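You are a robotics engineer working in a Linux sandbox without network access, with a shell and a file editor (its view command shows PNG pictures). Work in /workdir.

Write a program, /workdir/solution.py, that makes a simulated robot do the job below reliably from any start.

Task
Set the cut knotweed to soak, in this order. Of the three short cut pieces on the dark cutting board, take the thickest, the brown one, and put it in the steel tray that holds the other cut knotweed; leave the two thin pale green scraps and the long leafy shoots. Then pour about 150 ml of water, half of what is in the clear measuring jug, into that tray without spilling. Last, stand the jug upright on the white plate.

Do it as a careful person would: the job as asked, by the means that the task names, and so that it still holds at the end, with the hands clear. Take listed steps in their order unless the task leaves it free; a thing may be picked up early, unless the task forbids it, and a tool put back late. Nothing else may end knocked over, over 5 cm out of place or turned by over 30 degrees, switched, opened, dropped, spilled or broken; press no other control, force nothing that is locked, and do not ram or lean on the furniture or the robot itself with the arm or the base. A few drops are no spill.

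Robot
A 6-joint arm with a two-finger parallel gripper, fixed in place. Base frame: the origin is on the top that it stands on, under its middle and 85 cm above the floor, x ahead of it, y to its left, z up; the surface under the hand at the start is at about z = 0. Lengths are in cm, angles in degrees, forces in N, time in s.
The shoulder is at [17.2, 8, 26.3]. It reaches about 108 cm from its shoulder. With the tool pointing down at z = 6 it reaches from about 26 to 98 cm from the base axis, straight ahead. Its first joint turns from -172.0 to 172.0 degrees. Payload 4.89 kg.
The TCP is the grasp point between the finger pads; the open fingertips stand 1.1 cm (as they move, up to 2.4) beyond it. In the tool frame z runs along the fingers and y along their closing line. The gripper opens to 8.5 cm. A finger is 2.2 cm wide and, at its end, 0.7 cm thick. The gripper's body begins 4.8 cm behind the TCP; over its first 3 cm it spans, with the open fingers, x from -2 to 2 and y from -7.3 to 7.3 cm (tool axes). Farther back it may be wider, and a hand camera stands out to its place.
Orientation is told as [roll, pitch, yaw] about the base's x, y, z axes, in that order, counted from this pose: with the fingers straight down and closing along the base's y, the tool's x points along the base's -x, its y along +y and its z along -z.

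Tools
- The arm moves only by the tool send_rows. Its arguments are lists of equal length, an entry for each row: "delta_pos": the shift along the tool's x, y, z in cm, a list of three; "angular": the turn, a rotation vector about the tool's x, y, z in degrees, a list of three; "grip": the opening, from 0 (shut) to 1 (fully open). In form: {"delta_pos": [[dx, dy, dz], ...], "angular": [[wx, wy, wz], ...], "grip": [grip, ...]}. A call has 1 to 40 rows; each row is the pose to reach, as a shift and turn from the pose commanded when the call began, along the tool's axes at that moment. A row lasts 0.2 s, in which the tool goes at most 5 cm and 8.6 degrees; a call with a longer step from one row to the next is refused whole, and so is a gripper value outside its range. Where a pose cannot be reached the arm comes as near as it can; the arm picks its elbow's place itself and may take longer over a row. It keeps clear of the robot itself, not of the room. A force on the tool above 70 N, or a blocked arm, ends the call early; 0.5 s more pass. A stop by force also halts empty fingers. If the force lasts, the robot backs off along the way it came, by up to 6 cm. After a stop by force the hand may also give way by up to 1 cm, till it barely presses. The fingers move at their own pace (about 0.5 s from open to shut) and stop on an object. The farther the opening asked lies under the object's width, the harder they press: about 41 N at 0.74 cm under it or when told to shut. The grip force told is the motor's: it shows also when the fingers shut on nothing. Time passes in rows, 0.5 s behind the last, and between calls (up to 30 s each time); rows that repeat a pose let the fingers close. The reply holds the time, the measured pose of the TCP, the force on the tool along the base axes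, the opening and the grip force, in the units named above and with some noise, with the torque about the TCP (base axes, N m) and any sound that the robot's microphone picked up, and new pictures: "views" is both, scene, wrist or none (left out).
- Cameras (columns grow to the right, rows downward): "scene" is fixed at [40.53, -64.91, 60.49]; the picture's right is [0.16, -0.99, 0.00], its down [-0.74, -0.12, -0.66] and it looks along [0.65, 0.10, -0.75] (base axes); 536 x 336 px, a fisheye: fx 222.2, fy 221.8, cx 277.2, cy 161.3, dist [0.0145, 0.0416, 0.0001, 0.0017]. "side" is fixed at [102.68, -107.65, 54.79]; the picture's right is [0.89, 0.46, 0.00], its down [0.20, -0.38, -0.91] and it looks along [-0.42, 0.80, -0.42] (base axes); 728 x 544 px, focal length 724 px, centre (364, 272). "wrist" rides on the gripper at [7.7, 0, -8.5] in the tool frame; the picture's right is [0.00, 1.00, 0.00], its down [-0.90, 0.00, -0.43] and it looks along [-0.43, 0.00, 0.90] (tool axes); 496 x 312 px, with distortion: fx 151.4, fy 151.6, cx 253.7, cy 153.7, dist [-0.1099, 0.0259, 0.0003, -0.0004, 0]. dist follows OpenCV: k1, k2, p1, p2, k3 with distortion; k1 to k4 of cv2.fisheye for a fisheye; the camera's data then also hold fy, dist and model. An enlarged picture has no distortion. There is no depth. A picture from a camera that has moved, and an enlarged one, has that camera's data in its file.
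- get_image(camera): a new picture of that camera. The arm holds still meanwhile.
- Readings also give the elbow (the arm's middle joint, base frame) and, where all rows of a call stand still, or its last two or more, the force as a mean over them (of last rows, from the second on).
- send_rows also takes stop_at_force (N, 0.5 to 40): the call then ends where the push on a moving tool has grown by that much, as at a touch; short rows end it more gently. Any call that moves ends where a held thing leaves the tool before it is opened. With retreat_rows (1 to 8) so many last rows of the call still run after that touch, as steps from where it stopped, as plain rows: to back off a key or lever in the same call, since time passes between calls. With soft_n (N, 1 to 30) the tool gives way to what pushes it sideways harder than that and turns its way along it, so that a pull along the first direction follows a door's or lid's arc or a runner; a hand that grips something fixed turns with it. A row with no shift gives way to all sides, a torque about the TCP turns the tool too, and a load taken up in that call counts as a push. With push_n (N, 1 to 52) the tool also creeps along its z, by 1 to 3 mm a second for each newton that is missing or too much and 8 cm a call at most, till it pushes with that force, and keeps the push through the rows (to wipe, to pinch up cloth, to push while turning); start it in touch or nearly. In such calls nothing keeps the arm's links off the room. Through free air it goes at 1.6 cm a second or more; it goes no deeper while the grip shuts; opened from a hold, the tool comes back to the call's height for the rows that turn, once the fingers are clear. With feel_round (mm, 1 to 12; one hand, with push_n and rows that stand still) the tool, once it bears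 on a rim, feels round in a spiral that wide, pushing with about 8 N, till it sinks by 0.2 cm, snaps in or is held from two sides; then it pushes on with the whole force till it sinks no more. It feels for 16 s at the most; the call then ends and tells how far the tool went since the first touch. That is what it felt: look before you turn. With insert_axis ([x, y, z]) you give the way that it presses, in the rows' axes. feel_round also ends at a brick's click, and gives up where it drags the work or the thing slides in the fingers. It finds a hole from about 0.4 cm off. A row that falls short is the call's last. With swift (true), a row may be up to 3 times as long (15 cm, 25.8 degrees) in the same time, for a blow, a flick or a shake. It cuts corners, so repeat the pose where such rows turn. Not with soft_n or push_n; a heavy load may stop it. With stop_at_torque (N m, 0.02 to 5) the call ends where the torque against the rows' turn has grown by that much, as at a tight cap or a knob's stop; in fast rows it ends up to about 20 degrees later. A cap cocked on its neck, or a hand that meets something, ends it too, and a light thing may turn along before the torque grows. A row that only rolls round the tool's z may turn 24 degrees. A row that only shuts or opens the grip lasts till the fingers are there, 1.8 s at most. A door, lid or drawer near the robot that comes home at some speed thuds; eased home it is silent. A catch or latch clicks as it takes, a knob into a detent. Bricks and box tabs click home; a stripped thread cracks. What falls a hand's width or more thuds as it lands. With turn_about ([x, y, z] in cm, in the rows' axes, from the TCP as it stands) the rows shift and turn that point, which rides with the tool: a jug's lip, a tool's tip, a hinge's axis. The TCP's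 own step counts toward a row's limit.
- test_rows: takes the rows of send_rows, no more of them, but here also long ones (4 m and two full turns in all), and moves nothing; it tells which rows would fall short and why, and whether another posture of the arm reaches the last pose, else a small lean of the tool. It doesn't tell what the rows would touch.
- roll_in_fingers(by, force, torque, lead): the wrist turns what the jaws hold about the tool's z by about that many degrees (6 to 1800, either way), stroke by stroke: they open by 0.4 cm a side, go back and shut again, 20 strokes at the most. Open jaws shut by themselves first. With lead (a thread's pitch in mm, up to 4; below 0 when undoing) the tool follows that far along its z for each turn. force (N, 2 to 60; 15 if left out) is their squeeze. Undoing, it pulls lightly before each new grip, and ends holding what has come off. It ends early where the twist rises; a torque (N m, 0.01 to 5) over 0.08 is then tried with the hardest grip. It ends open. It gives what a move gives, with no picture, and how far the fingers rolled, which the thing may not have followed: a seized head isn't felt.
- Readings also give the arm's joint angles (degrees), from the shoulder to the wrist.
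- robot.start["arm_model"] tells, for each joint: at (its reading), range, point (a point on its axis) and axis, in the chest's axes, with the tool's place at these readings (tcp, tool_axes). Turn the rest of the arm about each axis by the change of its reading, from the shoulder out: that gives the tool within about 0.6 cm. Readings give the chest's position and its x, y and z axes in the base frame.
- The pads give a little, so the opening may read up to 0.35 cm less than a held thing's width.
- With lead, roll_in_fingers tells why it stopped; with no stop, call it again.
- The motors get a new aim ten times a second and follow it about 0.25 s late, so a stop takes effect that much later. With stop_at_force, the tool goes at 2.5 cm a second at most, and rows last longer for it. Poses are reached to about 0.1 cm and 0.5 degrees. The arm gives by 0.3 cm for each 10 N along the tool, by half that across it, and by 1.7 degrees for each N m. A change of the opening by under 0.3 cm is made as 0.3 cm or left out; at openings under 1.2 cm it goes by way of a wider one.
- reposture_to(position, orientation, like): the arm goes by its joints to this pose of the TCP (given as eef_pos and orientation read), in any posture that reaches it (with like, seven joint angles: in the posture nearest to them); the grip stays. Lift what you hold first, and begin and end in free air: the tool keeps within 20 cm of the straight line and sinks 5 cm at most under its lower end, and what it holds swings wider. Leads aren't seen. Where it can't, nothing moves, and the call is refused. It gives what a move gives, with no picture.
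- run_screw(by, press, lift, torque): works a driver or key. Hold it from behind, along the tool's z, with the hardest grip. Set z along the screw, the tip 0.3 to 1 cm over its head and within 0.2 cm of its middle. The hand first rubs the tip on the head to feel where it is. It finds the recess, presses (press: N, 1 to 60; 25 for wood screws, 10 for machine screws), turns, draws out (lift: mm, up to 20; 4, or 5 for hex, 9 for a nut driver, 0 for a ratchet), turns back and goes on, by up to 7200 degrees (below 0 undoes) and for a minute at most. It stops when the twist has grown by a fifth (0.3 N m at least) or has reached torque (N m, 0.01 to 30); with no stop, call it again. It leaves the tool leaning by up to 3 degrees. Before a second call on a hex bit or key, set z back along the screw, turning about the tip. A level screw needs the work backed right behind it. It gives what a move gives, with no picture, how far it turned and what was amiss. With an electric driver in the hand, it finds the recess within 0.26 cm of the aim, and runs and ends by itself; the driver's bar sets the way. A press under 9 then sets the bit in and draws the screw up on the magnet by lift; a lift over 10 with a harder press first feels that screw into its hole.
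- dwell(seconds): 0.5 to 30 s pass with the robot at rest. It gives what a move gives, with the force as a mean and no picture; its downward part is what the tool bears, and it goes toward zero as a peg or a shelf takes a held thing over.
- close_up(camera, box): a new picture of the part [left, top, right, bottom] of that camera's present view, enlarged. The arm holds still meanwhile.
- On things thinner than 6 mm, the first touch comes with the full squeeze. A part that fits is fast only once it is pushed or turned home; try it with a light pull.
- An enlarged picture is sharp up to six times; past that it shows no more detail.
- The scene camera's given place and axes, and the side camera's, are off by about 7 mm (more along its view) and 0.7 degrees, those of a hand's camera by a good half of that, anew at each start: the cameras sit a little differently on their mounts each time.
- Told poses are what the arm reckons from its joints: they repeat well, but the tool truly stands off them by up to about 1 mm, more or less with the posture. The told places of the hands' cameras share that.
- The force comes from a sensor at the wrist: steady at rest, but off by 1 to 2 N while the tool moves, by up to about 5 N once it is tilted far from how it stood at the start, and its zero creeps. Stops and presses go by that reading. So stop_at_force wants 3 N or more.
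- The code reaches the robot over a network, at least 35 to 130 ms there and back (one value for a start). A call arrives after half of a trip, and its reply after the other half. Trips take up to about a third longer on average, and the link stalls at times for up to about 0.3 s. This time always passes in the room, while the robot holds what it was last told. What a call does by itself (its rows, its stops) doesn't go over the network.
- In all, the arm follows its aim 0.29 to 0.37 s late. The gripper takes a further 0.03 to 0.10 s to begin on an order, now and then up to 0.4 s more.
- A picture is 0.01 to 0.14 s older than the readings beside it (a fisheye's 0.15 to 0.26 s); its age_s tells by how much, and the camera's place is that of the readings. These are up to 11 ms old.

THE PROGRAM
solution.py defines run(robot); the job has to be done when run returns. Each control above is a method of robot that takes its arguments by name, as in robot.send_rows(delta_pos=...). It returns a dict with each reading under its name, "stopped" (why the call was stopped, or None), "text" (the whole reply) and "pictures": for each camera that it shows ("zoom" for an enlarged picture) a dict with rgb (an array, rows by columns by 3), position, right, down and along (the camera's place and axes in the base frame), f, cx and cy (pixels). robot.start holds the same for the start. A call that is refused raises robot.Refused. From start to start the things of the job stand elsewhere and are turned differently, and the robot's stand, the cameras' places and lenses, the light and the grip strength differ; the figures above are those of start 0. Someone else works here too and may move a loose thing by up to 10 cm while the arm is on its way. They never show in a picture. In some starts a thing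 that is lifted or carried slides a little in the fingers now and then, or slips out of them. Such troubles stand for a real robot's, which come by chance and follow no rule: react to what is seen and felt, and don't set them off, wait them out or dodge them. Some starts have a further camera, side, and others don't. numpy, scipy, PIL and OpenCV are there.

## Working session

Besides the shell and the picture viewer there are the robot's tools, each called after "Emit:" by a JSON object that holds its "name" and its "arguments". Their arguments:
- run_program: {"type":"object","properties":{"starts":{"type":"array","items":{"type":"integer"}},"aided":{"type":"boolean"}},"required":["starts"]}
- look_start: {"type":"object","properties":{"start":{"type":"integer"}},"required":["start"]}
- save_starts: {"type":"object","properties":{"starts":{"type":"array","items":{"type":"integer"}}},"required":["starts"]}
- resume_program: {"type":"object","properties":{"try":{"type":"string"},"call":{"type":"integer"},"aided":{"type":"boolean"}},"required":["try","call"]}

Start 0 reads:
time_s: 0.0
eef_pos: [40.99, -26.0, 31.37]
orientation: [0.0, 0.0, 0.0]
ft_force: [0.0, 0.0, 0.0]
torque: [0.0, 0.0, 0.0]
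opening: 8.51
grip_force: 0.0
joint angles: [-54.5, -7.5, 0.0, 116.6, 109.2, 90.0, -54.5]
elbow: [3.39, 4.9, 68.4]
chest position: [0.01, -0.01, 26.29]
chest axes: [[1.0, 0.0, 0.0], [0.0, 1.0, 0.0], [0.0, 0.0, 1.0]]
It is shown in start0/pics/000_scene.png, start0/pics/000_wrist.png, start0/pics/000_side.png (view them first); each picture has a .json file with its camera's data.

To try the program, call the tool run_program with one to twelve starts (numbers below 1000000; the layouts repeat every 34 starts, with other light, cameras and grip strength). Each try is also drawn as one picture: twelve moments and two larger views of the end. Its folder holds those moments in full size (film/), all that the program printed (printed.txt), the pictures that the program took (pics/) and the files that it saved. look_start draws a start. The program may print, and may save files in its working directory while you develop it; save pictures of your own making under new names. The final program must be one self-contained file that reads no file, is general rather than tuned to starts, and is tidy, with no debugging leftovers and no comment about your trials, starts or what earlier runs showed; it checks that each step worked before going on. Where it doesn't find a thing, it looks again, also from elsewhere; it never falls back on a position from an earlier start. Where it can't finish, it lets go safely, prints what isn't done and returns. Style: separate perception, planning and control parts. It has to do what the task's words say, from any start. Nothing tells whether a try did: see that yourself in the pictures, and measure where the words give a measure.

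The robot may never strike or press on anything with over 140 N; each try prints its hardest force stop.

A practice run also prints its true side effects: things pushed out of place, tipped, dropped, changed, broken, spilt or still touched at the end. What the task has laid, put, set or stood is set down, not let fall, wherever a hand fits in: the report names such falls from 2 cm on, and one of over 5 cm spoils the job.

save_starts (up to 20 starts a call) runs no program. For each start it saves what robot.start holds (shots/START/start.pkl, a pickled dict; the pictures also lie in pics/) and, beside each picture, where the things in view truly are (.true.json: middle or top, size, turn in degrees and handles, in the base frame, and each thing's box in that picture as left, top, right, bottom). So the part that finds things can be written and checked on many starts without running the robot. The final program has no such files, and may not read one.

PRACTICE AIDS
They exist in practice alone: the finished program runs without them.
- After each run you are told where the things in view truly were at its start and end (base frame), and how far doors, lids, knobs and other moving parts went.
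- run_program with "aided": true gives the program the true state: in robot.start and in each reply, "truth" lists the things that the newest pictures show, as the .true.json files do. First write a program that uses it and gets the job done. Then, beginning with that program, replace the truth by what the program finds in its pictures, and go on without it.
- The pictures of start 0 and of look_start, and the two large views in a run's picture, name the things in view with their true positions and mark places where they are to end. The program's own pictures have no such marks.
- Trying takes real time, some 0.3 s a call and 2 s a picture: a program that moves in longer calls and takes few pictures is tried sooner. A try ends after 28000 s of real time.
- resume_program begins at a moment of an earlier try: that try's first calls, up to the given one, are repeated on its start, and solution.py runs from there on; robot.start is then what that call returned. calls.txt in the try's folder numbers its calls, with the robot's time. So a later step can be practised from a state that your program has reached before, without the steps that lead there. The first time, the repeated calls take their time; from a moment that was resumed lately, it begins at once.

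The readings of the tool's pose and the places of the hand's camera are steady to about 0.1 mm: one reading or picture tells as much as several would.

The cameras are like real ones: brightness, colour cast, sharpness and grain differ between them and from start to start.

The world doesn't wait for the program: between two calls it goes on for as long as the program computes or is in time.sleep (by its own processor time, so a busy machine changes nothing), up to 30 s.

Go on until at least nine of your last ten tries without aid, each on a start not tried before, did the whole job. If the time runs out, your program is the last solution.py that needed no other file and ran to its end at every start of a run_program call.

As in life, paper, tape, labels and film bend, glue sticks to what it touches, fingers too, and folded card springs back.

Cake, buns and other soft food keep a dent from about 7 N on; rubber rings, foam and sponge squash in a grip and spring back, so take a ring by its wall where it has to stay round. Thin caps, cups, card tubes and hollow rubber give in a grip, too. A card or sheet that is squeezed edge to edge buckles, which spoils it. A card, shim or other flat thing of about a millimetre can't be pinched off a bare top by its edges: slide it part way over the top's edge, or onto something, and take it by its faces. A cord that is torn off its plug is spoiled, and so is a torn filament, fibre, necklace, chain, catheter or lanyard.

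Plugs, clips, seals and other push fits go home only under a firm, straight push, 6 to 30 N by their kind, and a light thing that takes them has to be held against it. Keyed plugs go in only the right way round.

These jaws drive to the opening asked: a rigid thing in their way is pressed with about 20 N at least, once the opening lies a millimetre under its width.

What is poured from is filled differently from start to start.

```bash
cd /workdir; ls -laR . | head -50; cat start0/pics/*.json; nproc; free -g; python3 -c "import cv2, numpy, scipy; print(cv2.__version__, numpy.__version__, scipy.__version__)"; pip list 2>/dev/null
```

```text
.:
total 16
drwxr-xr-x  4 agent agent 4096 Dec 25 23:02 .
drwxr-xr-x 22 root  root  4096 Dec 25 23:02 ..
drwxr-xr-x  2 agent agent 4096 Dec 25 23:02 pics
drwxr-xr-x  3 agent agent 4096 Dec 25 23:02 start0

./pics:
total 8
drwxr-xr-x 2 agent agent 4096 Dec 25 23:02 .
drwxr-xr-x 4 agent agent 4096 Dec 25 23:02 ..

./start0:
total 12
drwxr-xr-x 3 agent agent 4096 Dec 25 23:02 .
drwxr-xr-x 4 agent agent 4096 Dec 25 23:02 ..
drwxr-xr-x 2 agent agent 4096 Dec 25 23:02 pics

./start0/pics:
total 1048
drwxr-xr-x 2 agent agent   4096 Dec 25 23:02 .
drwxr-xr-x 3 agent agent   4096 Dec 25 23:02 ..
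-rw-r--r-- 1 agent agent    271 Jan  1  1970 000_scene.json
-rw-r--r-- 1 agent agent 281959 Jan  1  1970 000_scene.png
-rw-r--r-- 1 agent agent    197 Jan  1  1970 000_side.json
-rw-r--r-- 1 agent agent 516326 Jan  1  1970 000_side.png
-rw-r--r-- 1 agent agent    268 Jan  1  1970 000_wrist.json
-rw-r--r-- 1 agent agent 246689 Jan  1  1970 000_wrist.png
{"position": [40.53, -64.91, 60.49], "right": [0.1574, -0.9875, 0.0], "down": [-0.7427, -0.1184, -0.6591], "along": [0.6509, 0.1037, -0.7521], "f": 222.2, "cx": 277.2, "cy": 161.3, "fy": 221.8, "dist": [0.0145, 0.0416, 0.0001, 0.0017], "model": "fisheye", "age_s": 0.239}{"position": [102.68, -107.65, 54.79], "right": [0.8861, 0.4635, 0.0], "down": [0.1969, -0.3765, -0.9053], "along": [-0.4196, 0.8022, -0.4249], "f": 723.5, "cx": 364.0, "cy": 272.0, "age_s": 0.071}{"position": [33.25, -25.93, 39.8], "right": [-0.0008, 1.0, -0.0004], "down": [0.9023, 0.0008, 0.431], "along": [0.431, -0.0, -0.9023], "f": 151.4, "cx": 253.7, "cy": 153.7, "fy": 151.6, "dist": [-0.1099, 0.0259, 0.0003, -0.0004, 0], "model": "radial", "age_s": 0.052}2
               total        used        free      shared  buff/cache   available
Mem:               3           0           3           0           0           3
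Swap:              0           0           0
4.12.0 2.3.5 1.16.1
```

View /workdir/start0/pics/000_scene.png

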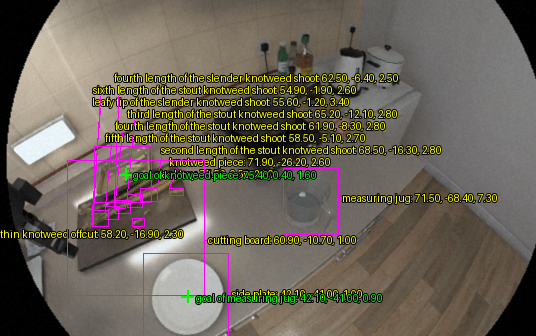

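View /workdir/start0/pics/000_wrist.png

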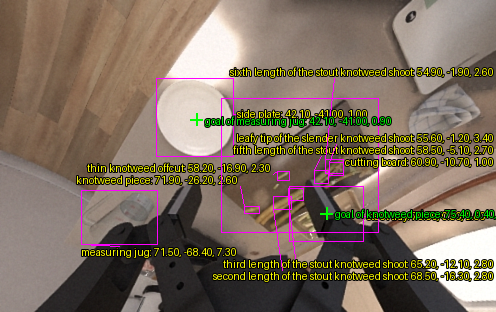

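View /workdir/start0/pics/000_side.png

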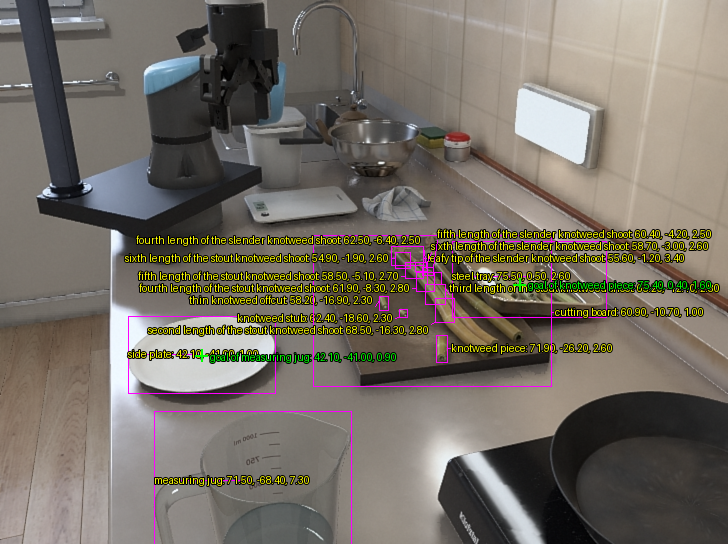

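Emit:
{"name": "save_starts", "arguments": {"starts": [0,1,2,3,4,5,6,7,8,9,10,11,12,13,14,15,16,17,18,19]}}

```text
shots/0: start.pkl, pics/000_scene.true.json, pics/000_wrist.true.json, pics/000_side.true.json
shots/1: start.pkl, pics/000_scene.true.json, pics/000_wrist.true.json, pics/000_side.true.json
shots/2: start.pkl, pics/000_scene.true.json, pics/000_wrist.true.json, pics/000_side.true.json
shots/3: start.pkl, pics/000_scene.true.json, pics/000_wrist.true.json, pics/000_side.true.json
shots/4: start.pkl, pics/000_scene.true.json, pics/000_wrist.true.json, pics/000_side.true.json
shots/5: start.pkl, pics/000_scene.true.json, pics/000_wrist.true.json, pics/000_side.true.json
shots/6: start.pkl, pics/000_scene.true.json, pics/000_wrist.true.json, pics/000_side.true.json
shots/7: start.pkl, pics/000_scene.true.json, pics/000_wrist.true.json, pics/000_side.true.json
shots/8: start.pkl, pics/000_scene.true.json, pics/000_wrist.true.json, pics/000_side.true.json
shots/9: start.pkl, pics/000_scene.true.json, pics/000_wrist.true.json, pics/000_side.true.json
shots/10: start.pkl, pics/000_scene.true.json, pics/000_wrist.true.json, pics/000_side.true.json
shots/11: start.pkl, pics/000_scene.true.json, pics/000_wrist.true.json, pics/000_side.true.json
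shots/12: start.pkl, pics/000_scene.true.json, pics/000_wrist.true.json, pics/000_side.true.json
shots/13: start.pkl, pics/000_scene.true.json, pics/000_wrist.true.json, pics/000_side.true.json
shots/14: start.pkl, pics/000_scene.true.json, pics/000_wrist.true.json, pics/000_side.true.json
shots/15: start.pkl, pics/000_scene.true.json, pics/000_wrist.true.json, pics/000_side.true.json
shots/16: start.pkl, pics/000_scene.true.json, pics/000_wrist.true.json, pics/000_side.true.json
shots/17: start.pkl, pics/000_scene.true.json, pics/000_wrist.true.json, pics/000_side.true.json
shots/18: start.pkl, pics/000_scene.true.json, pics/000_wrist.true.json, pics/000_side.true.json
shots/19: start.pkl, pics/000_scene.true.json, pics/000_wrist.true.json, pics/000_side.true.json
```

```bash
cd /workdir; ls shots/0 shots/0/pics; cat shots/0/pics/000_scene.true.json | python3 -m json.tool | head -150; python3 -c "
import pickle
d=pickle.load(open('shots/0/start.pkl','rb'))
for k,v in d.items():
    if k=='pictures':
        for c,p in v.items(): print(c,{a:(b if a!='rgb' else b.shape) for a,b in p.items()})
    else: print(k,v)
"
```

```text
shots/0:
pics
start.pkl

shots/0/pics:
000_scene.json
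000_scene.png
000_scene.true.json
000_side.json
000_side.png
000_side.true.json
000_wrist.json
000_wrist.png
000_wrist.true.json
{
    "time_s": 0.0,
    "things": [
        {
            "name": "knotweed piece",
            "centre": [
                71.9,
                -26.2,
                2.6
            ],
            "size": [
                4.9,
                1.4,
                1.4
            ],
            "yaw": -68.0,
            "tilt": 0,
            "foot_top_z": [
                1.9,
                3.4
            ],
            "box": [
                169,
                188,
                183,
                195
            ]
        },
        {
            "name": "steel tray",
            "centre": [
                75.5,
                0.5,
                2.6
            ],
            "size": [
                23.6,
                19.7,
                2.8
            ],
            "yaw": -53.0,
            "tilt": 8,
            "foot_top_z": [
                -0.3,
                5.5
            ],
            "box": [
                94,
                146,
                151,
                202
            ]
        },
        {
            "name": "measuring jug",
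            "centre": [
                71.5,
                -68.4,
                7.3
            ],
            "size": [
                17.3,
                12.0,
                14.5
            ],
            "yaw": -130.0,
            "tilt": 0,
            "foot_top_z": [
                0.0,
                14.5
            ],
            "handles": [
                [
                    66.3,
                    -74.6,
                    8.0
                ]
            ],
            "box": [
                283,
                168,
                338,
                234
            ]
        },
        {
            "name": "side plate",
            "centre": [
                42.1,
                -41.0,
                1.0
            ],
            "size": [
                20.0,
                19.7,
                2.0
            ],
            "yaw": 87.0,
            "tilt": 0,
            "foot_top_z": [
                0.0,
                2.0
            ],
            "box": [
                143,
                253,
                228,
                340
            ]
        },
        {
            "name": "thin knotweed offcut",
            "centre": [
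                58.2,
                -16.9,
                2.3
            ],
            "size": [
                3.9,
                1.0,
                0.9
            ],
            "yaw": 126.0,
            "tilt": 1,
            "foot_top_z": [
                1.9,
                2.8
            ],
            "box": [
                132,
                218,
                144,
                226
            ]
        },
        {
            "name": "knotweed stub",
            "centre": [
                62.4,
                -18.6,
                2.3
            ],
            "size": [
                2.1,
                0.7,
                0.7
            ],
            "yaw": 143.0,
            "tilt": 0,
            "foot_top_z": [
stopped None
text time_s: 0.0
eef_pos: [40.99, -26.0, 31.37]
orientation: [0.0, 0.0, 0.0]
ft_force: [0.0, 0.0, 0.0]
torque: [0.0, 0.0, 0.0]
opening: 8.51
grip_force: 0.0
joint angles: [-54.5, -7.5, 0.0, 116.6, 109.2, 90.0, -54.5]
elbow: [3.39, 4.9, 68.4]
chest position: [0.01, -0.01, 26.29]
chest axes: [[1.0, 0.0, 0.0], [0.0, 1.0, 0.0], [0.0, 0.0, 1.0]]
time_s 0.0
eef_pos [40.99, -26.0, 31.37]
orientation [0.0, 0.0, 0.0]
ft_force [0.0, 0.0, 0.0]
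torque [0.0, 0.0, 0.0]
opening 8.51
grip_force 0.0
joint angles [-54.5, -7.5, 0.0, 116.6, 109.2, 90.0, -54.5]
elbow [3.39, 4.9, 68.4]
chest position [0.01, -0.01, 26.29]
chest axes [[1.0, 0.0, 0.0], [0.0, 1.0, 0.0], [0.0, 0.0, 1.0]]
scene {'position': array([ 40.53, -64.91,  60.49]), 'right': array([ 0.1574, -0.9875,  0.    ]), 'down': array([-0.7427, -0.1184, -0.6591]), 'along': array([ 0.6509,  0.1037, -0.7521]), 'f': 222.2, 'cx': 277.2, 'cy': 161.3, 'fy': 221.8, 'dist': array([0.0145, 0.0416, 0.0001, 0.0017]), 'model': 'fisheye', 'age_s': 0.239, 'rgb': (336, 536, 3)}
wrist {'position': array([ 33.25, -25.93,  39.8 ]), 'right': array([-8.e-04,  1.e+00, -4.e-04]), 'down': array([9.023e-01, 8.000e-04, 4.310e-01]), 'along': array([ 0.431 , -0.    , -0.9023]), 'f': 151.4, 'cx': 253.7, 'cy': 153.7, 'fy': 151.6, 'dist': array([-0.1099,  0.0259,  0.0003, -0.0004,  0.    ]), 'model': 'radial', 'age_s': 0.052, 'rgb': (312, 496, 3)}
side {'position': array([ 102.68, -107.65,   54.79]), 'right': array([0.8861, 0.4635, 0.    ]), 'down': array([ 0.1969, -0.3765, -0.9053]), 'along': array([-0.4196,  0.8022, -0.4249]), 'f': 723.5, 'cx': 364.0, 'cy': 272.0, 'age_s': 0.071, 'rgb': (544, 728, 3)}
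arm_model {'at': [-54.5, -7.48, 0.0, 116.64, 109.18, 90.0, -54.5], 'range': [[-170.0, 170.0], [-95.0, 112.0], [0.0, 0.0], [2.0, 164.0], [-66.0, 273.0], [-170.0, 170.0], [-175.0, 175.0]], 'point': [[6.0, 0.0, 0.0], [17.23, 8.01, 0.0], [17.23, 8.01, 0.0], [3.36, 4.91, 42.14], [24.86, -25.24, 29.28], [35.2, -17.86, 29.28], [41.01, -26.0, 19.28]], 'axis': [[0.0, 0.0, 1.0], [0.8141, 0.5807, 0.0], [0.0, 0.0, 0.0], [0.8141, 0.5807, 0.0], [-0.8141, -0.5807, 0.0], [-0.5807, 0.8141, -0.0003], [0.0001, -0.0003, -1.0]], 'slides': [False, False, False, False, False, False, False], 'tcp': [41.01, -26.01, 5.08], 'tool_axes': [[-1.0, -0.0001, -0.0001], [-0.0001, 1.0, -0.0003], [0.0001, -0.0003, -1.0]]}
```

Emit:
{"name": "save_starts", "arguments": {"starts": [20,21,22,23,24,25,26,27,28,29,30,31,32,33]}}

```text
shots/20: start.pkl, pics/000_scene.true.json, pics/000_wrist.true.json, pics/000_side.true.json
shots/21: start.pkl, pics/000_scene.true.json, pics/000_wrist.true.json, pics/000_side.true.json
shots/22: start.pkl, pics/000_scene.true.json, pics/000_wrist.true.json, pics/000_side.true.json
shots/23: start.pkl, pics/000_scene.true.json, pics/000_wrist.true.json, pics/000_side.true.json
shots/24: start.pkl, pics/000_scene.true.json, pics/000_wrist.true.json, pics/000_side.true.json
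shots/25: start.pkl, pics/000_scene.true.json, pics/000_wrist.true.json, pics/000_side.true.json
shots/26: start.pkl, pics/000_scene.true.json, pics/000_wrist.true.json, pics/000_side.true.json
shots/27: start.pkl, pics/000_scene.true.json, pics/000_wrist.true.json, pics/000_side.true.json
shots/28: start.pkl, pics/000_scene.true.json, pics/000_wrist.true.json, pics/000_side.true.json
shots/29: start.pkl, pics/000_scene.true.json, pics/000_wrist.true.json, pics/000_side.true.json
shots/30: start.pkl, pics/000_scene.true.json, pics/000_wrist.true.json, pics/000_side.true.json
shots/31: start.pkl, pics/000_scene.true.json, pics/000_wrist.true.json, pics/000_side.true.json
shots/32: start.pkl, pics/000_scene.true.json, pics/000_wrist.true.json, pics/000_side.true.json
shots/33: start.pkl, pics/000_scene.true.json, pics/000_wrist.true.json, pics/000_side.true.json
```

```bash
cd /workdir; cat > tools_list.py <<'E'
import json,pickle,glob
for s in range(34):
    d=pickle.load(open(f'shots/{s}/start.pkl','rb'))
    T={}
    for f in glob.glob(f'shots/{s}/pics/*.true.json'):
        for t in json.load(open(f))['things']: T[t['name']]=t
    cams=[k for k in d if isinstance(d[k],dict) and 'rgb' in d[k]] + list(d.get('pictures',{}))
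    print(s,d['eef_pos'],cams)
    for n in ['knotweed piece','steel tray','measuring jug','side plate','cutting board']:
        t=T.get(n)
        print('    ',n, None if t is None else (t['centre'],t['size'],t['yaw'],t['tilt'],t['foot_top_z'],t.get('handles','')))
E
python3 tools_list.py; python3 -c "
import json
d=json.load(open('shots/0/pics/000_side.true.json'))
print([k for k in d])
for t in d['things']: print(t)
for k in d:
    if k!='things': print(k,d[k])
"
```

```text
0 [40.99, -26.0, 31.37] ['scene', 'wrist', 'side']
     knotweed piece ([71.9, -26.2, 2.6], [4.9, 1.4, 1.4], -68.0, 0, [1.9, 3.4], '')
     steel tray ([75.5, 0.5, 2.6], [23.6, 19.7, 2.8], -53.0, 8, [-0.3, 5.5], '')
     measuring jug ([71.5, -68.4, 7.3], [17.3, 12.0, 14.5], -130.0, 0, [0.0, 14.5], [[66.3, -74.6, 8.0]])
     side plate ([42.1, -41.0, 1.0], [20.0, 19.7, 2.0], 87.0, 0, [0.0, 2.0], '')
     cutting board ([60.9, -10.7, 1.0], [44.0, 27.0, 1.9], -51.0, 0, [0.0, 1.9], '')
1 [40.06, -30.77, 32.24] ['scene', 'wrist', 'side']
     knotweed piece ([67.0, -33.3, 2.6], [4.9, 1.4, 1.4], -70.0, 0, [1.9, 3.4], '')
     steel tray ([79.0, -3.0, 2.6], [23.6, 19.7, 2.8], -52.0, 8, [-0.3, 5.5], '')
     measuring jug ([68.6, -70.7, 7.3], [17.3, 12.0, 14.5], -46.0, 0, [0.0, 14.5], [[74.2, -76.5, 8.0]])
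     side plate ([38.6, -37.0, 1.0], [20.0, 19.7, 2.0], -158.0, 0, [0.0, 2.0], '')
     cutting board ([64.4, -14.2, 1.0], [44.0, 27.0, 1.9], -51.0, 0, [0.0, 1.9], '')
2 [47.82, -13.74, 33.31] ['scene', 'wrist', 'side']
     knotweed piece ([52.9, -17.7, 2.6], [4.9, 1.4, 1.4], 53.0, 0, [1.9, 3.4], '')
     steel tray ([82.6, -6.6, 2.6], [23.6, 19.7, 2.8], -52.0, 8, [-0.3, 5.5], '')
     measuring jug ([81.8, -69.4, 7.3], [17.3, 12.0, 14.5], -130.0, 0, [0.0, 14.5], [[76.6, -75.5, 8.0]])
     side plate ([60.8, -59.9, 1.0], [20.0, 19.7, 2.0], 36.0, 0, [0.0, 2.0], '')
     cutting board ([68.0, -17.7, 1.0], [44.0, 27.0, 1.9], -51.0, 0, [0.0, 1.9], '')
3 [55.61, -9.49, 29.58] ['scene', 'wrist', 'side']
     knotweed piece ([52.8, -13.0, 2.6], [4.9, 1.4, 1.4], 124.0, 0, [1.9, 3.4], '')
     steel tray ([79.0, -3.0, 2.6], [23.6, 19.7, 2.8], -52.0, 8, [-0.3, 5.5], '')
     measuring jug ([73.6, -62.1, 7.3], [17.3, 12.0, 14.5], -121.0, 0, [0.0, 14.5], [[69.4, -69.0, 8.0]])
     side plate ([31.6, -31.6, 1.0], [20.0, 19.7, 2.0], 165.0, 0, [0.0, 2.0], '')
     cutting board ([64.4, -14.2, 1.0], [44.0, 27.0, 1.9], -51.0, 0, [0.0, 1.9], '')
4 [41.29, -29.63, 28.57] ['scene', 'wrist', 'side']
     knotweed piece ([68.7, -35.6, 2.6], [4.9, 1.4, 1.4], -4.0, 0, [1.9, 3.4], '')
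     steel tray ([82.6, -6.6, 2.6], [23.6, 19.7, 2.8], -53.0, 8, [-0.3, 5.5], '')
     measuring jug ([65.4, -64.8, 7.3], [17.3, 12.0, 14.5], -25.0, 0, [0.0, 14.5], [[72.7, -68.2, 8.0]])
     side plate ([46.7, -48.7, 1.0], [20.0, 19.7, 2.0], 68.0, 0, [0.0, 2.0], '')
     cutting board ([68.0, -17.7, 1.0], [44.0, 27.0, 1.9], -51.0, 0, [0.0, 1.9], '')
5 [63.19, 13.14, 33.86] ['scene', 'wrist', 'side']
     knotweed piece ([53.7, -9.8, 2.6], [4.9, 1.4, 1.4], 23.0, 0, [1.9, 3.4], '')
     steel tray ([79.0, -3.0, 2.6], [23.6, 19.7, 2.8], -52.0, 8, [-0.3, 5.5], '')
     measuring jug ([69.7, -59.4, 7.3], [17.3, 12.0, 14.5], 119.0, 0, [0.0, 14.5], [[65.8, -52.4, 8.0]])
     side plate ([44.9, -41.9, 1.0], [20.0, 19.7, 2.0], 52.0, 0, [0.0, 2.0], '')
     cutting board None
6 [36.6, -44.29, 37.25] ['scene', 'wrist', 'side']
     knotweed piece ([71.4, -26.8, 2.6], [4.9, 1.4, 1.4], -166.0, 0, [1.9, 3.4], '')
     steel tray ([75.5, 0.5, 2.6], [23.6, 19.7, 2.8], -52.0, 8, [-0.3, 5.5], '')
     measuring jug ([57.3, -59.5, 7.3], [17.3, 12.0, 14.5], 42.0, 0, [0.0, 14.5], [[63.2, -54.2, 8.0]])
     side plate ([36.9, -38.3, 1.0], [20.0, 19.7, 2.0], 79.0, 0, [0.0, 2.0], '')
     cutting board None
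7 [43.01, -16.01, 35.81] ['scene', 'wrist', 'side']
     knotweed piece ([53.1, -10.9, 2.6], [4.9, 1.4, 1.4], 173.0, 0, [1.9, 3.4], '')
     steel tray ([75.5, 0.5, 2.6], [23.6, 19.7, 2.8], -52.0, 8, [-0.3, 5.5], '')
     measuring jug ([72.2, -68.1, 7.3], [17.3, 12.0, 14.5], 145.0, 0, [0.0, 14.5], [[65.6, -63.5, 8.0]])
     side plate ([32.3, -30.8, 1.0], [20.0, 19.7, 2.0], 49.0, 0, [0.0, 2.0], '')
     cutting board ([60.9, -10.6, 1.0], [44.0, 27.0, 1.9], -51.0, 0, [0.0, 1.9], '')
8 [47.6, -37.36, 37.32] ['scene', 'wrist', 'side']
     knotweed piece ([58.8, -23.8, 2.6], [4.9, 1.4, 1.4], 101.0, 0, [1.9, 3.4], '')
     steel tray ([75.5, 0.5, 2.6], [23.6, 19.7, 2.8], -53.0, 8, [-0.3, 5.5], '')
     measuring jug ([70.5, -62.5, 7.3], [17.3, 12.0, 14.5], 128.0, 0, [0.0, 14.5], [[65.6, -56.2, 8.0]])
     side plate ([44.4, -46.2, 1.0], [20.0, 19.7, 2.0], 126.0, 0, [0.0, 2.0], '')
     cutting board None
9 [46.88, 6.46, 33.74] ['scene', 'wrist', 'side']
     knotweed piece ([72.6, -31.9, 2.6], [4.9, 1.4, 1.4], -33.0, 0, [1.9, 3.4], '')
     steel tray ([82.6, -6.6, 2.6], [23.6, 19.7, 2.8], -52.0, 8, [-0.3, 5.5], '')
     measuring jug ([72.3, -79.1, 7.3], [17.3, 12.0, 14.5], -19.0, 0, [0.0, 14.5], [[80.0, -81.7, 8.0]])
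     side plate ([45.6, -44.5, 1.0], [20.0, 19.7, 2.0], -160.0, 0, [0.0, 2.0], '')
     cutting board None
10 [42.67, -13.67, 36.96] ['scene', 'wrist', 'side']
     knotweed piece ([49.8, -12.7, 2.6], [4.9, 1.4, 1.4], -5.0, 0, [1.9, 3.4], '')
     steel tray ([79.0, -3.0, 2.6], [23.6, 19.7, 2.8], -52.0, 8, [-0.3, 5.5], '')
     measuring jug ([72.9, -76.3, 7.3], [17.3, 12.0, 14.5], -105.0, 0, [0.0, 14.5], [[70.9, -84.1, 8.0]])
     side plate ([45.8, -42.5, 1.0], [20.0, 19.7, 2.0], 169.0, 0, [0.0, 2.0], '')
     cutting board ([64.4, -14.2, 1.0], [44.0, 27.0, 1.9], -51.0, 0, [0.0, 1.9], '')
11 [49.35, -36.03, 33.41] ['scene', 'wrist', 'side']
     knotweed piece ([52.0, -14.0, 2.6], [4.9, 1.4, 1.4], -32.0, 0, [1.9, 3.4], '')
     steel tray ([79.0, -3.1, 2.6], [23.6, 19.7, 2.8], -53.0, 8, [-0.3, 5.5], '')
     measuring jug ([73.5, -57.7, 7.3], [17.3, 12.0, 14.5], -43.0, 0, [0.0, 14.5], [[79.3, -63.2, 8.0]])
     side plate ([42.2, -46.0, 1.0], [20.0, 19.7, 2.0], 158.0, 0, [0.0, 2.0], '')
     cutting board ([64.4, -14.2, 1.0], [44.0, 27.0, 1.9], -51.0, 0, [0.0, 1.9], '')
12 [45.69, 0.36, 37.92] ['scene', 'wrist', 'side']
     knotweed piece ([72.6, -30.9, 2.6], [4.9, 1.4, 1.4], -177.0, 0, [1.9, 3.4], '')
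     steel tray ([79.0, -3.0, 2.6], [23.6, 19.7, 2.8], -52.0, 8, [-0.3, 5.5], '')
     measuring jug ([70.8, -59.1, 7.3], [17.3, 12.0, 14.5], 99.0, 0, [0.0, 14.5], [[69.5, -51.1, 8.0]])
     side plate ([45.3, -43.5, 1.0], [20.0, 19.7, 2.0], 146.0, 0, [0.0, 2.0], '')
     cutting board None
13 [21.31, -55.26, 30.7] ['scene', 'wrist', 'side']
     knotweed piece ([70.3, -25.6, 2.6], [4.9, 1.4, 1.4], 20.0, 0, [1.9, 3.4], '')
     steel tray ([75.5, 0.5, 2.6], [23.6, 19.7, 2.8], -53.0, 8, [-0.3, 5.5], '')
     measuring jug ([67.3, -73.3, 7.3], [17.3, 12.0, 14.5], -11.0, 0, [0.0, 14.5], [[75.2, -74.8, 8.0]])
     side plate ([51.5, -54.4, 1.0], [20.0, 19.7, 2.0], 30.0, 0, [0.0, 2.0], '')
     cutting board None
14 [53.67, 18.35, 27.23] ['scene', 'wrist', 'side']
     knotweed piece ([52.3, -11.2, 2.6], [4.9, 1.4, 1.4], 17.0, 0, [1.9, 3.4], '')
     steel tray ([82.6, -6.6, 2.6], [23.6, 19.7, 2.8], -53.0, 8, [-0.3, 5.5], '')
     measuring jug ([75.7, -72.0, 7.3], [17.3, 12.0, 14.5], 174.0, 0, [0.0, 14.5], [[67.7, -71.2, 8.0]])
     side plate ([39.2, -40.0, 1.0], [20.0, 19.7, 2.0], 33.0, 0, [0.0, 2.0], '')
     cutting board None
15 [45.4, 1.76, 37.78] ['scene', 'wrist', 'side']
     knotweed piece ([60.9, -13.8, 2.6], [4.9, 1.4, 1.4], 125.0, 0, [1.9, 3.4], '')
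     steel tray ([82.6, -6.6, 2.6], [23.6, 19.7, 2.8], -52.0, 8, [-0.3, 5.5], '')
     measuring jug ([59.3, -55.8, 7.3], [17.3, 12.0, 14.5], -10.0, 0, [0.0, 14.5], [[67.2, -57.2, 8.0]])
     side plate ([32.0, -35.4, 1.0], [20.0, 19.7, 2.0], 38.0, 0, [0.0, 2.0], '')
     cutting board None
16 [47.67, -13.29, 37.92] ['scene', 'wrist', 'side']
     knotweed piece ([68.4, -33.7, 2.6], [4.9, 1.4, 1.4], -132.0, 0, [1.9, 3.4], '')
     steel tray ([79.0, -3.0, 2.6], [23.6, 19.7, 2.8], -52.0, 8, [-0.3, 5.5], '')
     measuring jug ([75.6, -59.4, 7.3], [17.3, 12.0, 14.5], -33.0, 0, [0.0, 14.5], [[82.3, -63.8, 8.0]])
     side plate ([33.4, -27.8, 1.0], [20.0, 19.7, 2.0], -23.0, 0, [0.0, 2.0], '')
     cutting board ([64.4, -14.2, 1.0], [44.0, 27.0, 1.9], -51.0, 0, [0.0, 1.9], '')
17 [53.84, -18.76, 34.78] ['scene', 'wrist', 'side']
     knotweed piece ([55.9, -14.9, 2.6], [4.9, 1.4, 1.4], 80.0, 0, [1.9, 3.4], '')
     steel tray ([79.0, -3.0, 2.6], [23.6, 19.7, 2.8], -52.0, 8, [-0.3, 5.5], '')
     measuring jug ([65.7, -56.6, 7.3], [17.3, 12.0, 14.5], -133.0, 0, [0.0, 14.5], [[60.3, -62.5, 8.0]])
     side plate ([32.7, -33.1, 1.0], [20.0, 19.7, 2.0], 119.0, 0, [0.0, 2.0], '')
     cutting board ([64.4, -14.2, 1.0], [44.0, 27.0, 1.9], -51.0, 0, [0.0, 1.9], '')
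18 [45.85, -45.52, 31.73] ['scene', 'wrist', 'side']
     knotweed piece ([52.7, -15.2, 2.6], [4.9, 1.4, 1.4], 41.0, 0, [1.9, 3.4], '')
     steel tray ([75.5, 0.5, 2.6], [23.6, 19.7, 2.8], -52.0, 8, [-0.3, 5.5], '')
     measuring jug ([73.0, -69.5, 7.3], [17.3, 12.0, 14.5], 30.0, 0, [0.0, 14.5], [[80.0, -65.6, 8.0]])
     side plate ([54.7, -55.9, 1.0], [20.0, 19.7, 2.0], -129.0, 0, [0.0, 2.0], '')
     cutting board None
19 [25.54, -51.18, 27.93] ['scene', 'wrist', 'side']
     knotweed piece ([64.1, -25.2, 2.6], [4.9, 1.4, 1.4], -143.0, 0, [1.9, 3.4], '')
     steel tray ([75.5, 0.5, 2.6], [23.6, 19.7, 2.8], -53.0, 8, [-0.3, 5.5], '')
     measuring jug ([62.6, -56.9, 7.3], [17.3, 12.0, 14.5], 7.0, 0, [0.0, 14.5], [[70.6, -56.0, 8.0]])
     side plate ([34.3, -27.2, 1.0], [20.0, 19.7, 2.0], -52.0, 0, [0.0, 2.0], '')
     cutting board None
20 [48.81, -29.19, 29.27] ['scene', 'wrist', 'side']
     knotweed piece ([76.9, -30.7, 2.6], [4.9, 1.4, 1.4], 130.0, 0, [1.9, 3.4], '')
     steel tray ([82.6, -6.6, 2.6], [23.6, 19.7, 2.8], -53.0, 8, [-0.3, 5.5], '')
     measuring jug ([68.3, -77.5, 7.3], [17.3, 12.0, 14.5], -45.0, 0, [0.0, 14.5], [[74.0, -83.1, 8.0]])
     side plate ([43.2, -47.6, 1.0], [20.0, 19.7, 2.0], 60.0, 0, [0.0, 2.0], '')
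     cutting board ([68.0, -17.7, 1.0], [44.0, 27.0, 1.9], -51.0, 0, [0.0, 1.9], '')
21 [59.7, -7.59, 28.5] ['scene', 'wrist', 'side']
     knotweed piece ([66.3, -31.3, 2.6], [4.9, 1.4, 1.4], 132.0, 0, [1.9, 3.4], '')
     steel tray ([82.6, -6.6, 2.6], [23.6, 19.7, 2.8], -53.0, 8, [-0.3, 5.5], '')
     measuring jug ([84.0, -51.3, 7.3], [17.3, 12.0, 14.5], -144.0, 0, [0.0, 14.5], [[77.5, -56.0, 8.0]])
     side plate ([34.0, -31.7, 1.0], [20.0, 19.7, 2.0], 150.0, 0, [0.0, 2.0], '')
     cutting board None
22 [44.21, 16.03, 36.31] ['scene', 'wrist', 'side']
     knotweed piece ([45.5, -4.4, 2.6], [4.9, 1.4, 1.4], -134.0, 0, [1.9, 3.4], '')
     steel tray ([72.0, 4.0, 2.6], [23.6, 19.7, 2.8], -53.0, 8, [-0.3, 5.5], '')
     measuring jug ([75.7, -70.1, 7.3], [17.3, 12.0, 14.5], -119.0, 0, [0.0, 14.5], [[71.8, -77.1, 8.0]])
     side plate ([35.1, -36.9, 1.0], [20.0, 19.7, 2.0], -61.0, 0, [0.0, 2.0], '')
     cutting board None
23 [63.61, 9.14, 36.74] ['scene', 'wrist', 'side']
     knotweed piece ([69.3, -35.3, 2.6], [4.9, 1.4, 1.4], 102.0, 0, [1.9, 3.4], '')
     steel tray ([82.6, -6.6, 2.6], [23.6, 19.7, 2.8], -52.0, 8, [-0.3, 5.5], '')
     measuring jug ([74.4, -75.5, 7.3], [17.3, 12.0, 14.5], 41.0, 0, [0.0, 14.5], [[80.5, -70.3, 8.0]])
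     side plate ([53.8, -54.8, 1.0], [20.0, 19.7, 2.0], -133.0, 0, [0.0, 2.0], '')
     cutting board None
24 [60.24, 14.21, 32.08] ['scene', 'wrist', 'side']
     knotweed piece ([56.3, -21.0, 2.6], [4.9, 1.4, 1.4], -22.0, 0, [1.9, 3.4], '')
     steel tray ([79.0, -3.0, 2.6], [23.6, 19.7, 2.8], -52.0, 8, [-0.3, 5.5], '')
     measuring jug ([65.8, -64.4, 7.3], [17.3, 12.0, 14.5], 116.0, 0, [0.0, 14.5], [[62.3, -57.2, 8.0]])
     side plate ([34.7, -34.6, 1.0], [20.0, 19.7, 2.0], -33.0, 0, [0.0, 2.0], '')
     cutting board None
25 [42.68, -21.19, 34.07] ['scene', 'wrist', 'side']
     knotweed piece ([75.7, -30.7, 2.6], [4.9, 1.4, 1.4], 123.0, 0, [1.9, 3.4], '')
     steel tray ([82.6, -6.6, 2.6], [23.6, 19.7, 2.8], -52.0, 8, [-0.3, 5.5], '')
     measuring jug ([71.4, -72.5, 7.3], [17.3, 12.0, 14.5], -112.0, 0, [0.0, 14.5], [[68.3, -80.0, 8.0]])
     side plate ([43.0, -46.5, 1.0], [20.0, 19.7, 2.0], 49.0, 0, [0.0, 2.0], '')
     cutting board ([68.0, -17.7, 1.0], [44.0, 27.0, 1.9], -51.0, 0, [0.0, 1.9], '')
26 [43.5, -13.56, 33.24] ['scene', 'wrist', 'side']
     knotweed piece ([58.1, -22.5, 2.6], [4.9, 1.4, 1.4], -41.0, 0, [1.9, 3.4], '')
     steel tray ([79.0, -3.0, 2.6], [23.6, 19.7, 2.8], -52.0, 8, [-0.3, 5.5], '')
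     measuring jug ([72.5, -66.3, 7.3], [17.3, 12.0, 14.5], -130.0, 0, [0.0, 14.5], [[67.3, -72.5, 8.0]])
     side plate ([50.4, -44.5, 1.0], [20.0, 19.7, 2.0], 83.0, 0, [0.0, 2.0], '')
     cutting board ([64.4, -14.2, 1.0], [44.0, 27.0, 1.9], -51.0, 0, [0.0, 1.9], '')
27 [55.5, 12.21, 33.74] ['scene', 'wrist', 'side']
     knotweed piece ([46.2, -8.5, 2.6], [4.9, 1.4, 1.4], -11.0, 0, [1.9, 3.4], '')
     steel tray ([79.0, -3.0, 2.6], [23.6, 19.7, 2.8], -52.0, 8, [-0.3, 5.5], '')
     measuring jug ([69.3, -70.1, 7.3], [17.3, 12.0, 14.5], -86.0, 0, [0.0, 14.5], [[69.9, -78.1, 8.0]])
     side plate ([35.9, -35.4, 1.0], [20.0, 19.7, 2.0], -125.0, 0, [0.0, 2.0], '')
     cutting board None
28 [20.44, -47.9, 34.18] ['scene', 'wrist', 'side']
     knotweed piece ([53.4, -17.6, 2.6], [4.9, 1.4, 1.4], 58.0, 0, [1.9, 3.4], '')
     steel tray ([82.6, -6.6, 2.6], [23.6, 19.7, 2.8], -53.0, 8, [-0.3, 5.5], '')
     measuring jug ([64.3, -64.3, 7.3], [17.3, 12.0, 14.5], -45.0, 0, [0.0, 14.5], [[70.0, -70.0, 8.0]])
     side plate ([38.0, -35.2, 1.0], [20.0, 19.7, 2.0], -46.0, 0, [0.0, 2.0], '')
     cutting board None
29 [50.15, -26.02, 35.9] ['scene', 'wrist', 'side']
     knotweed piece ([77.1, -35.5, 2.6], [4.9, 1.4, 1.4], -154.0, 0, [1.9, 3.4], '')
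     steel tray ([82.6, -6.6, 2.6], [23.6, 19.7, 2.8], -53.0, 8, [-0.3, 5.5], '')
     measuring jug ([76.5, -65.7, 7.3], [17.3, 12.0, 14.5], -145.0, 0, [0.0, 14.5], [[69.9, -70.3, 8.0]])
     side plate ([48.6, -41.6, 1.0], [20.0, 19.7, 2.0], -53.0, 0, [0.0, 2.0], '')
     cutting board ([68.0, -17.7, 1.0], [44.0, 27.0, 1.9], -51.0, 0, [0.0, 1.9], '')
30 [55.19, -18.44, 34.85] ['scene', 'wrist', 'side']
     knotweed piece ([69.8, -36.2, 2.6], [4.9, 1.4, 1.4], 28.0, 0, [1.9, 3.4], '')
     steel tray ([79.0, -3.0, 2.6], [23.6, 19.7, 2.8], -52.0, 8, [-0.3, 5.5], '')
     measuring jug ([60.4, -52.2, 7.3], [17.3, 12.0, 14.5], -72.0, 0, [0.0, 14.5], [[62.9, -59.8, 8.0]])
     side plate ([42.2, -36.5, 1.0], [20.0, 19.7, 2.0], 145.0, 0, [0.0, 2.0], '')
     cutting board ([64.4, -14.2, 1.0], [44.0, 27.0, 1.9], -51.0, 0, [0.0, 1.9], '')
31 [17.78, -40.28, 35.35] ['scene', 'wrist', 'side']
     knotweed piece ([69.2, -28.1, 2.6], [4.9, 1.4, 1.4], 1.0, 0, [1.9, 3.4], '')
     steel tray ([79.0, -3.1, 2.6], [23.6, 19.7, 2.8], -53.0, 8, [-0.3, 5.5], '')
     measuring jug ([69.1, -59.4, 7.3], [17.3, 12.0, 14.5], 131.0, 0, [0.0, 14.5], [[63.9, -53.3, 8.0]])
     side plate ([37.0, -33.6, 1.0], [20.0, 19.7, 2.0], 120.0, 0, [0.0, 2.0], '')
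     cutting board None
32 [34.99, -32.99, 34.89] ['scene', 'wrist', 'side']
     knotweed piece ([55.9, -17.3, 2.6], [4.9, 1.4, 1.4], -34.0, 0, [1.9, 3.4], '')
     steel tray ([79.0, -3.0, 2.6], [23.6, 19.7, 2.8], -52.0, 8, [-0.3, 5.5], '')
     measuring jug ([69.5, -70.6, 7.3], [17.3, 12.0, 14.5], 35.0, 0, [0.0, 14.5], [[76.1, -66.1, 8.0]])
     side plate ([47.0, -46.2, 1.0], [20.0, 19.7, 2.0], 129.0, 0, [0.0, 2.0], '')
     cutting board None
33 [61.73, -12.98, 29.95] ['scene', 'wrist', 'side']
     knotweed piece ([54.6, -11.0, 2.6], [4.9, 1.4, 1.4], -175.0, 0, [1.9, 3.4], '')
     steel tray ([82.6, -6.6, 2.6], [23.6, 19.7, 2.8], -52.0, 8, [-0.3, 5.5], '')
     measuring jug ([71.3, -61.8, 7.3], [17.3, 12.0, 14.5], -161.0, 0, [0.0, 14.5], [[63.7, -64.4, 8.0]])
     side plate ([40.0, -44.0, 1.0], [20.0, 19.7, 2.0], 46.0, 0, [0.0, 2.0], '')
     cutting board None
['time_s', 'things']
{'name': 'knotweed piece', 'centre': [71.9, -26.2, 2.6], 'size': [4.9, 1.4, 1.4], 'yaw': -68.0, 'tilt': 0, 'foot_top_z': [1.9, 3.4], 'box': [436, 335, 447, 362]}
{'name': 'steel tray', 'centre': [75.5, 0.5, 2.6], 'size': [23.6, 19.7, 2.8], 'yaw': -53.0, 'tilt': 8, 'foot_top_z': [-0.3, 5.5], 'box': [452, 241, 606, 317]}
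{'name': 'measuring jug', 'centre': [71.5, -68.4, 7.3], 'size': [17.3, 12.0, 14.5], 'yaw': -130.0, 'tilt': 0, 'foot_top_z': [0.0, 14.5], 'handles': [[66.3, -74.6, 8.0]], 'box': [154, 411, 351, 544]}
{'name': 'side plate', 'centre': [42.1, -41.0, 1.0], 'size': [20.0, 19.7, 2.0], 'yaw': 87.0, 'tilt': 0, 'foot_top_z': [0.0, 2.0], 'box': [128, 316, 275, 393]}
{'name': 'thin knotweed offcut', 'centre': [58.2, -16.9, 2.3], 'size': [3.9, 1.0, 0.9], 'yaw': 126.0, 'tilt': 1, 'foot_top_z': [1.9, 2.8], 'box': [379, 296, 388, 310]}
{'name': 'knotweed stub', 'centre': [62.4, -18.6, 2.3], 'size': [2.1, 0.7, 0.7], 'yaw': 143.0, 'tilt': 0, 'foot_top_z': [1.9, 2.6], 'box': [399, 309, 407, 317]}
{'name': 'cutting board', 'centre': [60.9, -10.7, 1.0], 'size': [44.0, 27.0, 1.9], 'yaw': -51.0, 'tilt': 0, 'foot_top_z': [0.0, 1.9], 'box': [313, 235, 551, 386]}
{'name': 'fifth length of the stout knotweed shoot', 'centre': [58.5, -5.1, 2.7], 'size': [4.4, 1.6, 1.6], 'yaw': 140.0, 'tilt': 0, 'foot_top_z': [1.9, 3.5], 'box': [405, 262, 423, 278]}
{'name': 'fourth length of the stout knotweed shoot', 'centre': [61.9, -8.3, 2.8], 'size': [4.9, 1.9, 1.8], 'yaw': 133.0, 'tilt': 0, 'foot_top_z': [1.9, 3.7], 'box': [416, 272, 434, 291]}
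{'name': 'third length of the stout knotweed shoot', 'centre': [65.2, -12.1, 2.8], 'size': [5.2, 1.8, 1.8], 'yaw': 130.0, 'tilt': 0, 'foot_top_z': [1.9, 3.7], 'box': [425, 284, 445, 304]}
{'name': 'leafy tip of the slender knotweed shoot', 'centre': [55.6, -1.2, 3.4], 'size': [5.2, 3.9, 2.5], 'yaw': 159.0, 'tilt': 0, 'foot_top_z': [2.2, 4.7], 'box': [391, 246, 423, 265]}
{'name': 'sixth length of the stout knotweed shoot', 'centre': [54.9, -1.9, 2.6], 'size': [5.3, 1.5, 1.5], 'yaw': 136.0, 'tilt': 0, 'foot_top_z': [1.9, 3.4], 'box': [395, 252, 410, 268]}
{'name': 'second length of the stout knotweed shoot', 'centre': [68.5, -16.3, 2.8], 'size': [5.4, 1.8, 1.8], 'yaw': 127.0, 'tilt': 0, 'foot_top_z': [1.9, 3.7], 'box': [435, 298, 454, 322]}
{'name': 'sixth length of the slender knotweed shoot', 'centre': [58.7, -3.0, 2.6], 'size': [2.2, 1.0, 1.4], 'yaw': 152.0, 'tilt': 0, 'foot_top_z': [1.9, 3.3], 'box': [415, 262, 427, 271]}
{'name': 'fourth length of the slender knotweed shoot', 'centre': [62.5, -6.4, 2.5], 'size': [3.7, 1.2, 1.2], 'yaw': 135.0, 'tilt': 0, 'foot_top_z': [1.9, 3.1], 'box': [427, 272, 441, 284]}
{'name': 'fifth length of the slender knotweed shoot', 'centre': [60.4, -4.2, 2.5], 'size': [2.2, 1.2, 1.2], 'yaw': 135.0, 'tilt': 0, 'foot_top_z': [1.9, 3.1], 'box': [422, 267, 433, 275]}
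time_s 0.0
```

View /workdir/shots/0/pics/000_side.png

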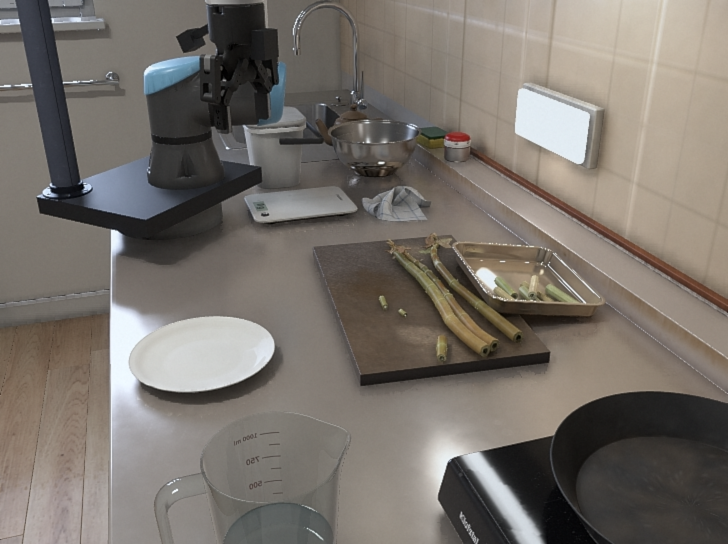

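```bash
cd /workdir; mkdir -p v; cat > mont.py <<'E'
import sys,cv2,numpy as np
def mont(files,out,cols,scale=1.0,labels=None):
    ims=[cv2.imread(f) if isinstance(f,str) else f for f in files]
    ims=[cv2.resize(i,None,fx=scale,fy=scale,interpolation=cv2.INTER_AREA if scale<1 else cv2.INTER_CUBIC) for i in ims]
    h=max(i.shape[0] for i in ims); w=max(i.shape[1] for i in ims)
    rows=(len(ims)+cols-1)//cols
    M=np.zeros((rows*h,cols*w,3),np.uint8)
    for k,i in enumerate(ims):
        i=i.copy()
        if labels: cv2.putText(i,str(labels[k]),(3,14),0,0.5,(0,255,255),1)
        M[k//cols*h:k//cols*h+i.shape[0],k%cols*w:k%cols*w+i.shape[1]]=i
    cv2.imwrite(out,M)
if __name__=='__main__':
    mont(sys.argv[4:],sys.argv[1],int(sys.argv[2]),float(sys.argv[3]),[f[-22:] for f in sys.argv[4:]])
E
python3 -c "
from mont import *
mont([f'shots/{s}/pics/000_scene.png' for s in range(9)],'v/a.png',3,1,list(range(9)))
mont([f'shots/{s}/pics/000_side.png' for s in range(1,10)],'v/b.png',3,0.75,list(range(1,10)))
mont([f'shots/{s}/pics/000_wrist.png' for s in range(9)],'v/c.png',3,1,list(range(9)))
import pickle
for s in range(34):
    d=pickle.load(open(f'shots/{s}/start.pkl','rb'))
    print(s,[(c,d[c]['rgb'].shape[:2],round(d[c]['f']),d[c]['position'].round().tolist(),d[c].get('model')) for c in ['scene','side','wrist']], d['orientation'],d['chest position'])
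"
```

```text
Traceback (most recent call last):
  File "<string>", line 9, in <module>
    print(s,[(c,d[c]['rgb'].shape[:2],round(d[c]['f']),d[c]['position'].round().tolist(),d[c].get('model')) for c in ['scene','side','wrist']], d['orientation'],d['chest position'])
                ~^^^
KeyError: 'scene'
```

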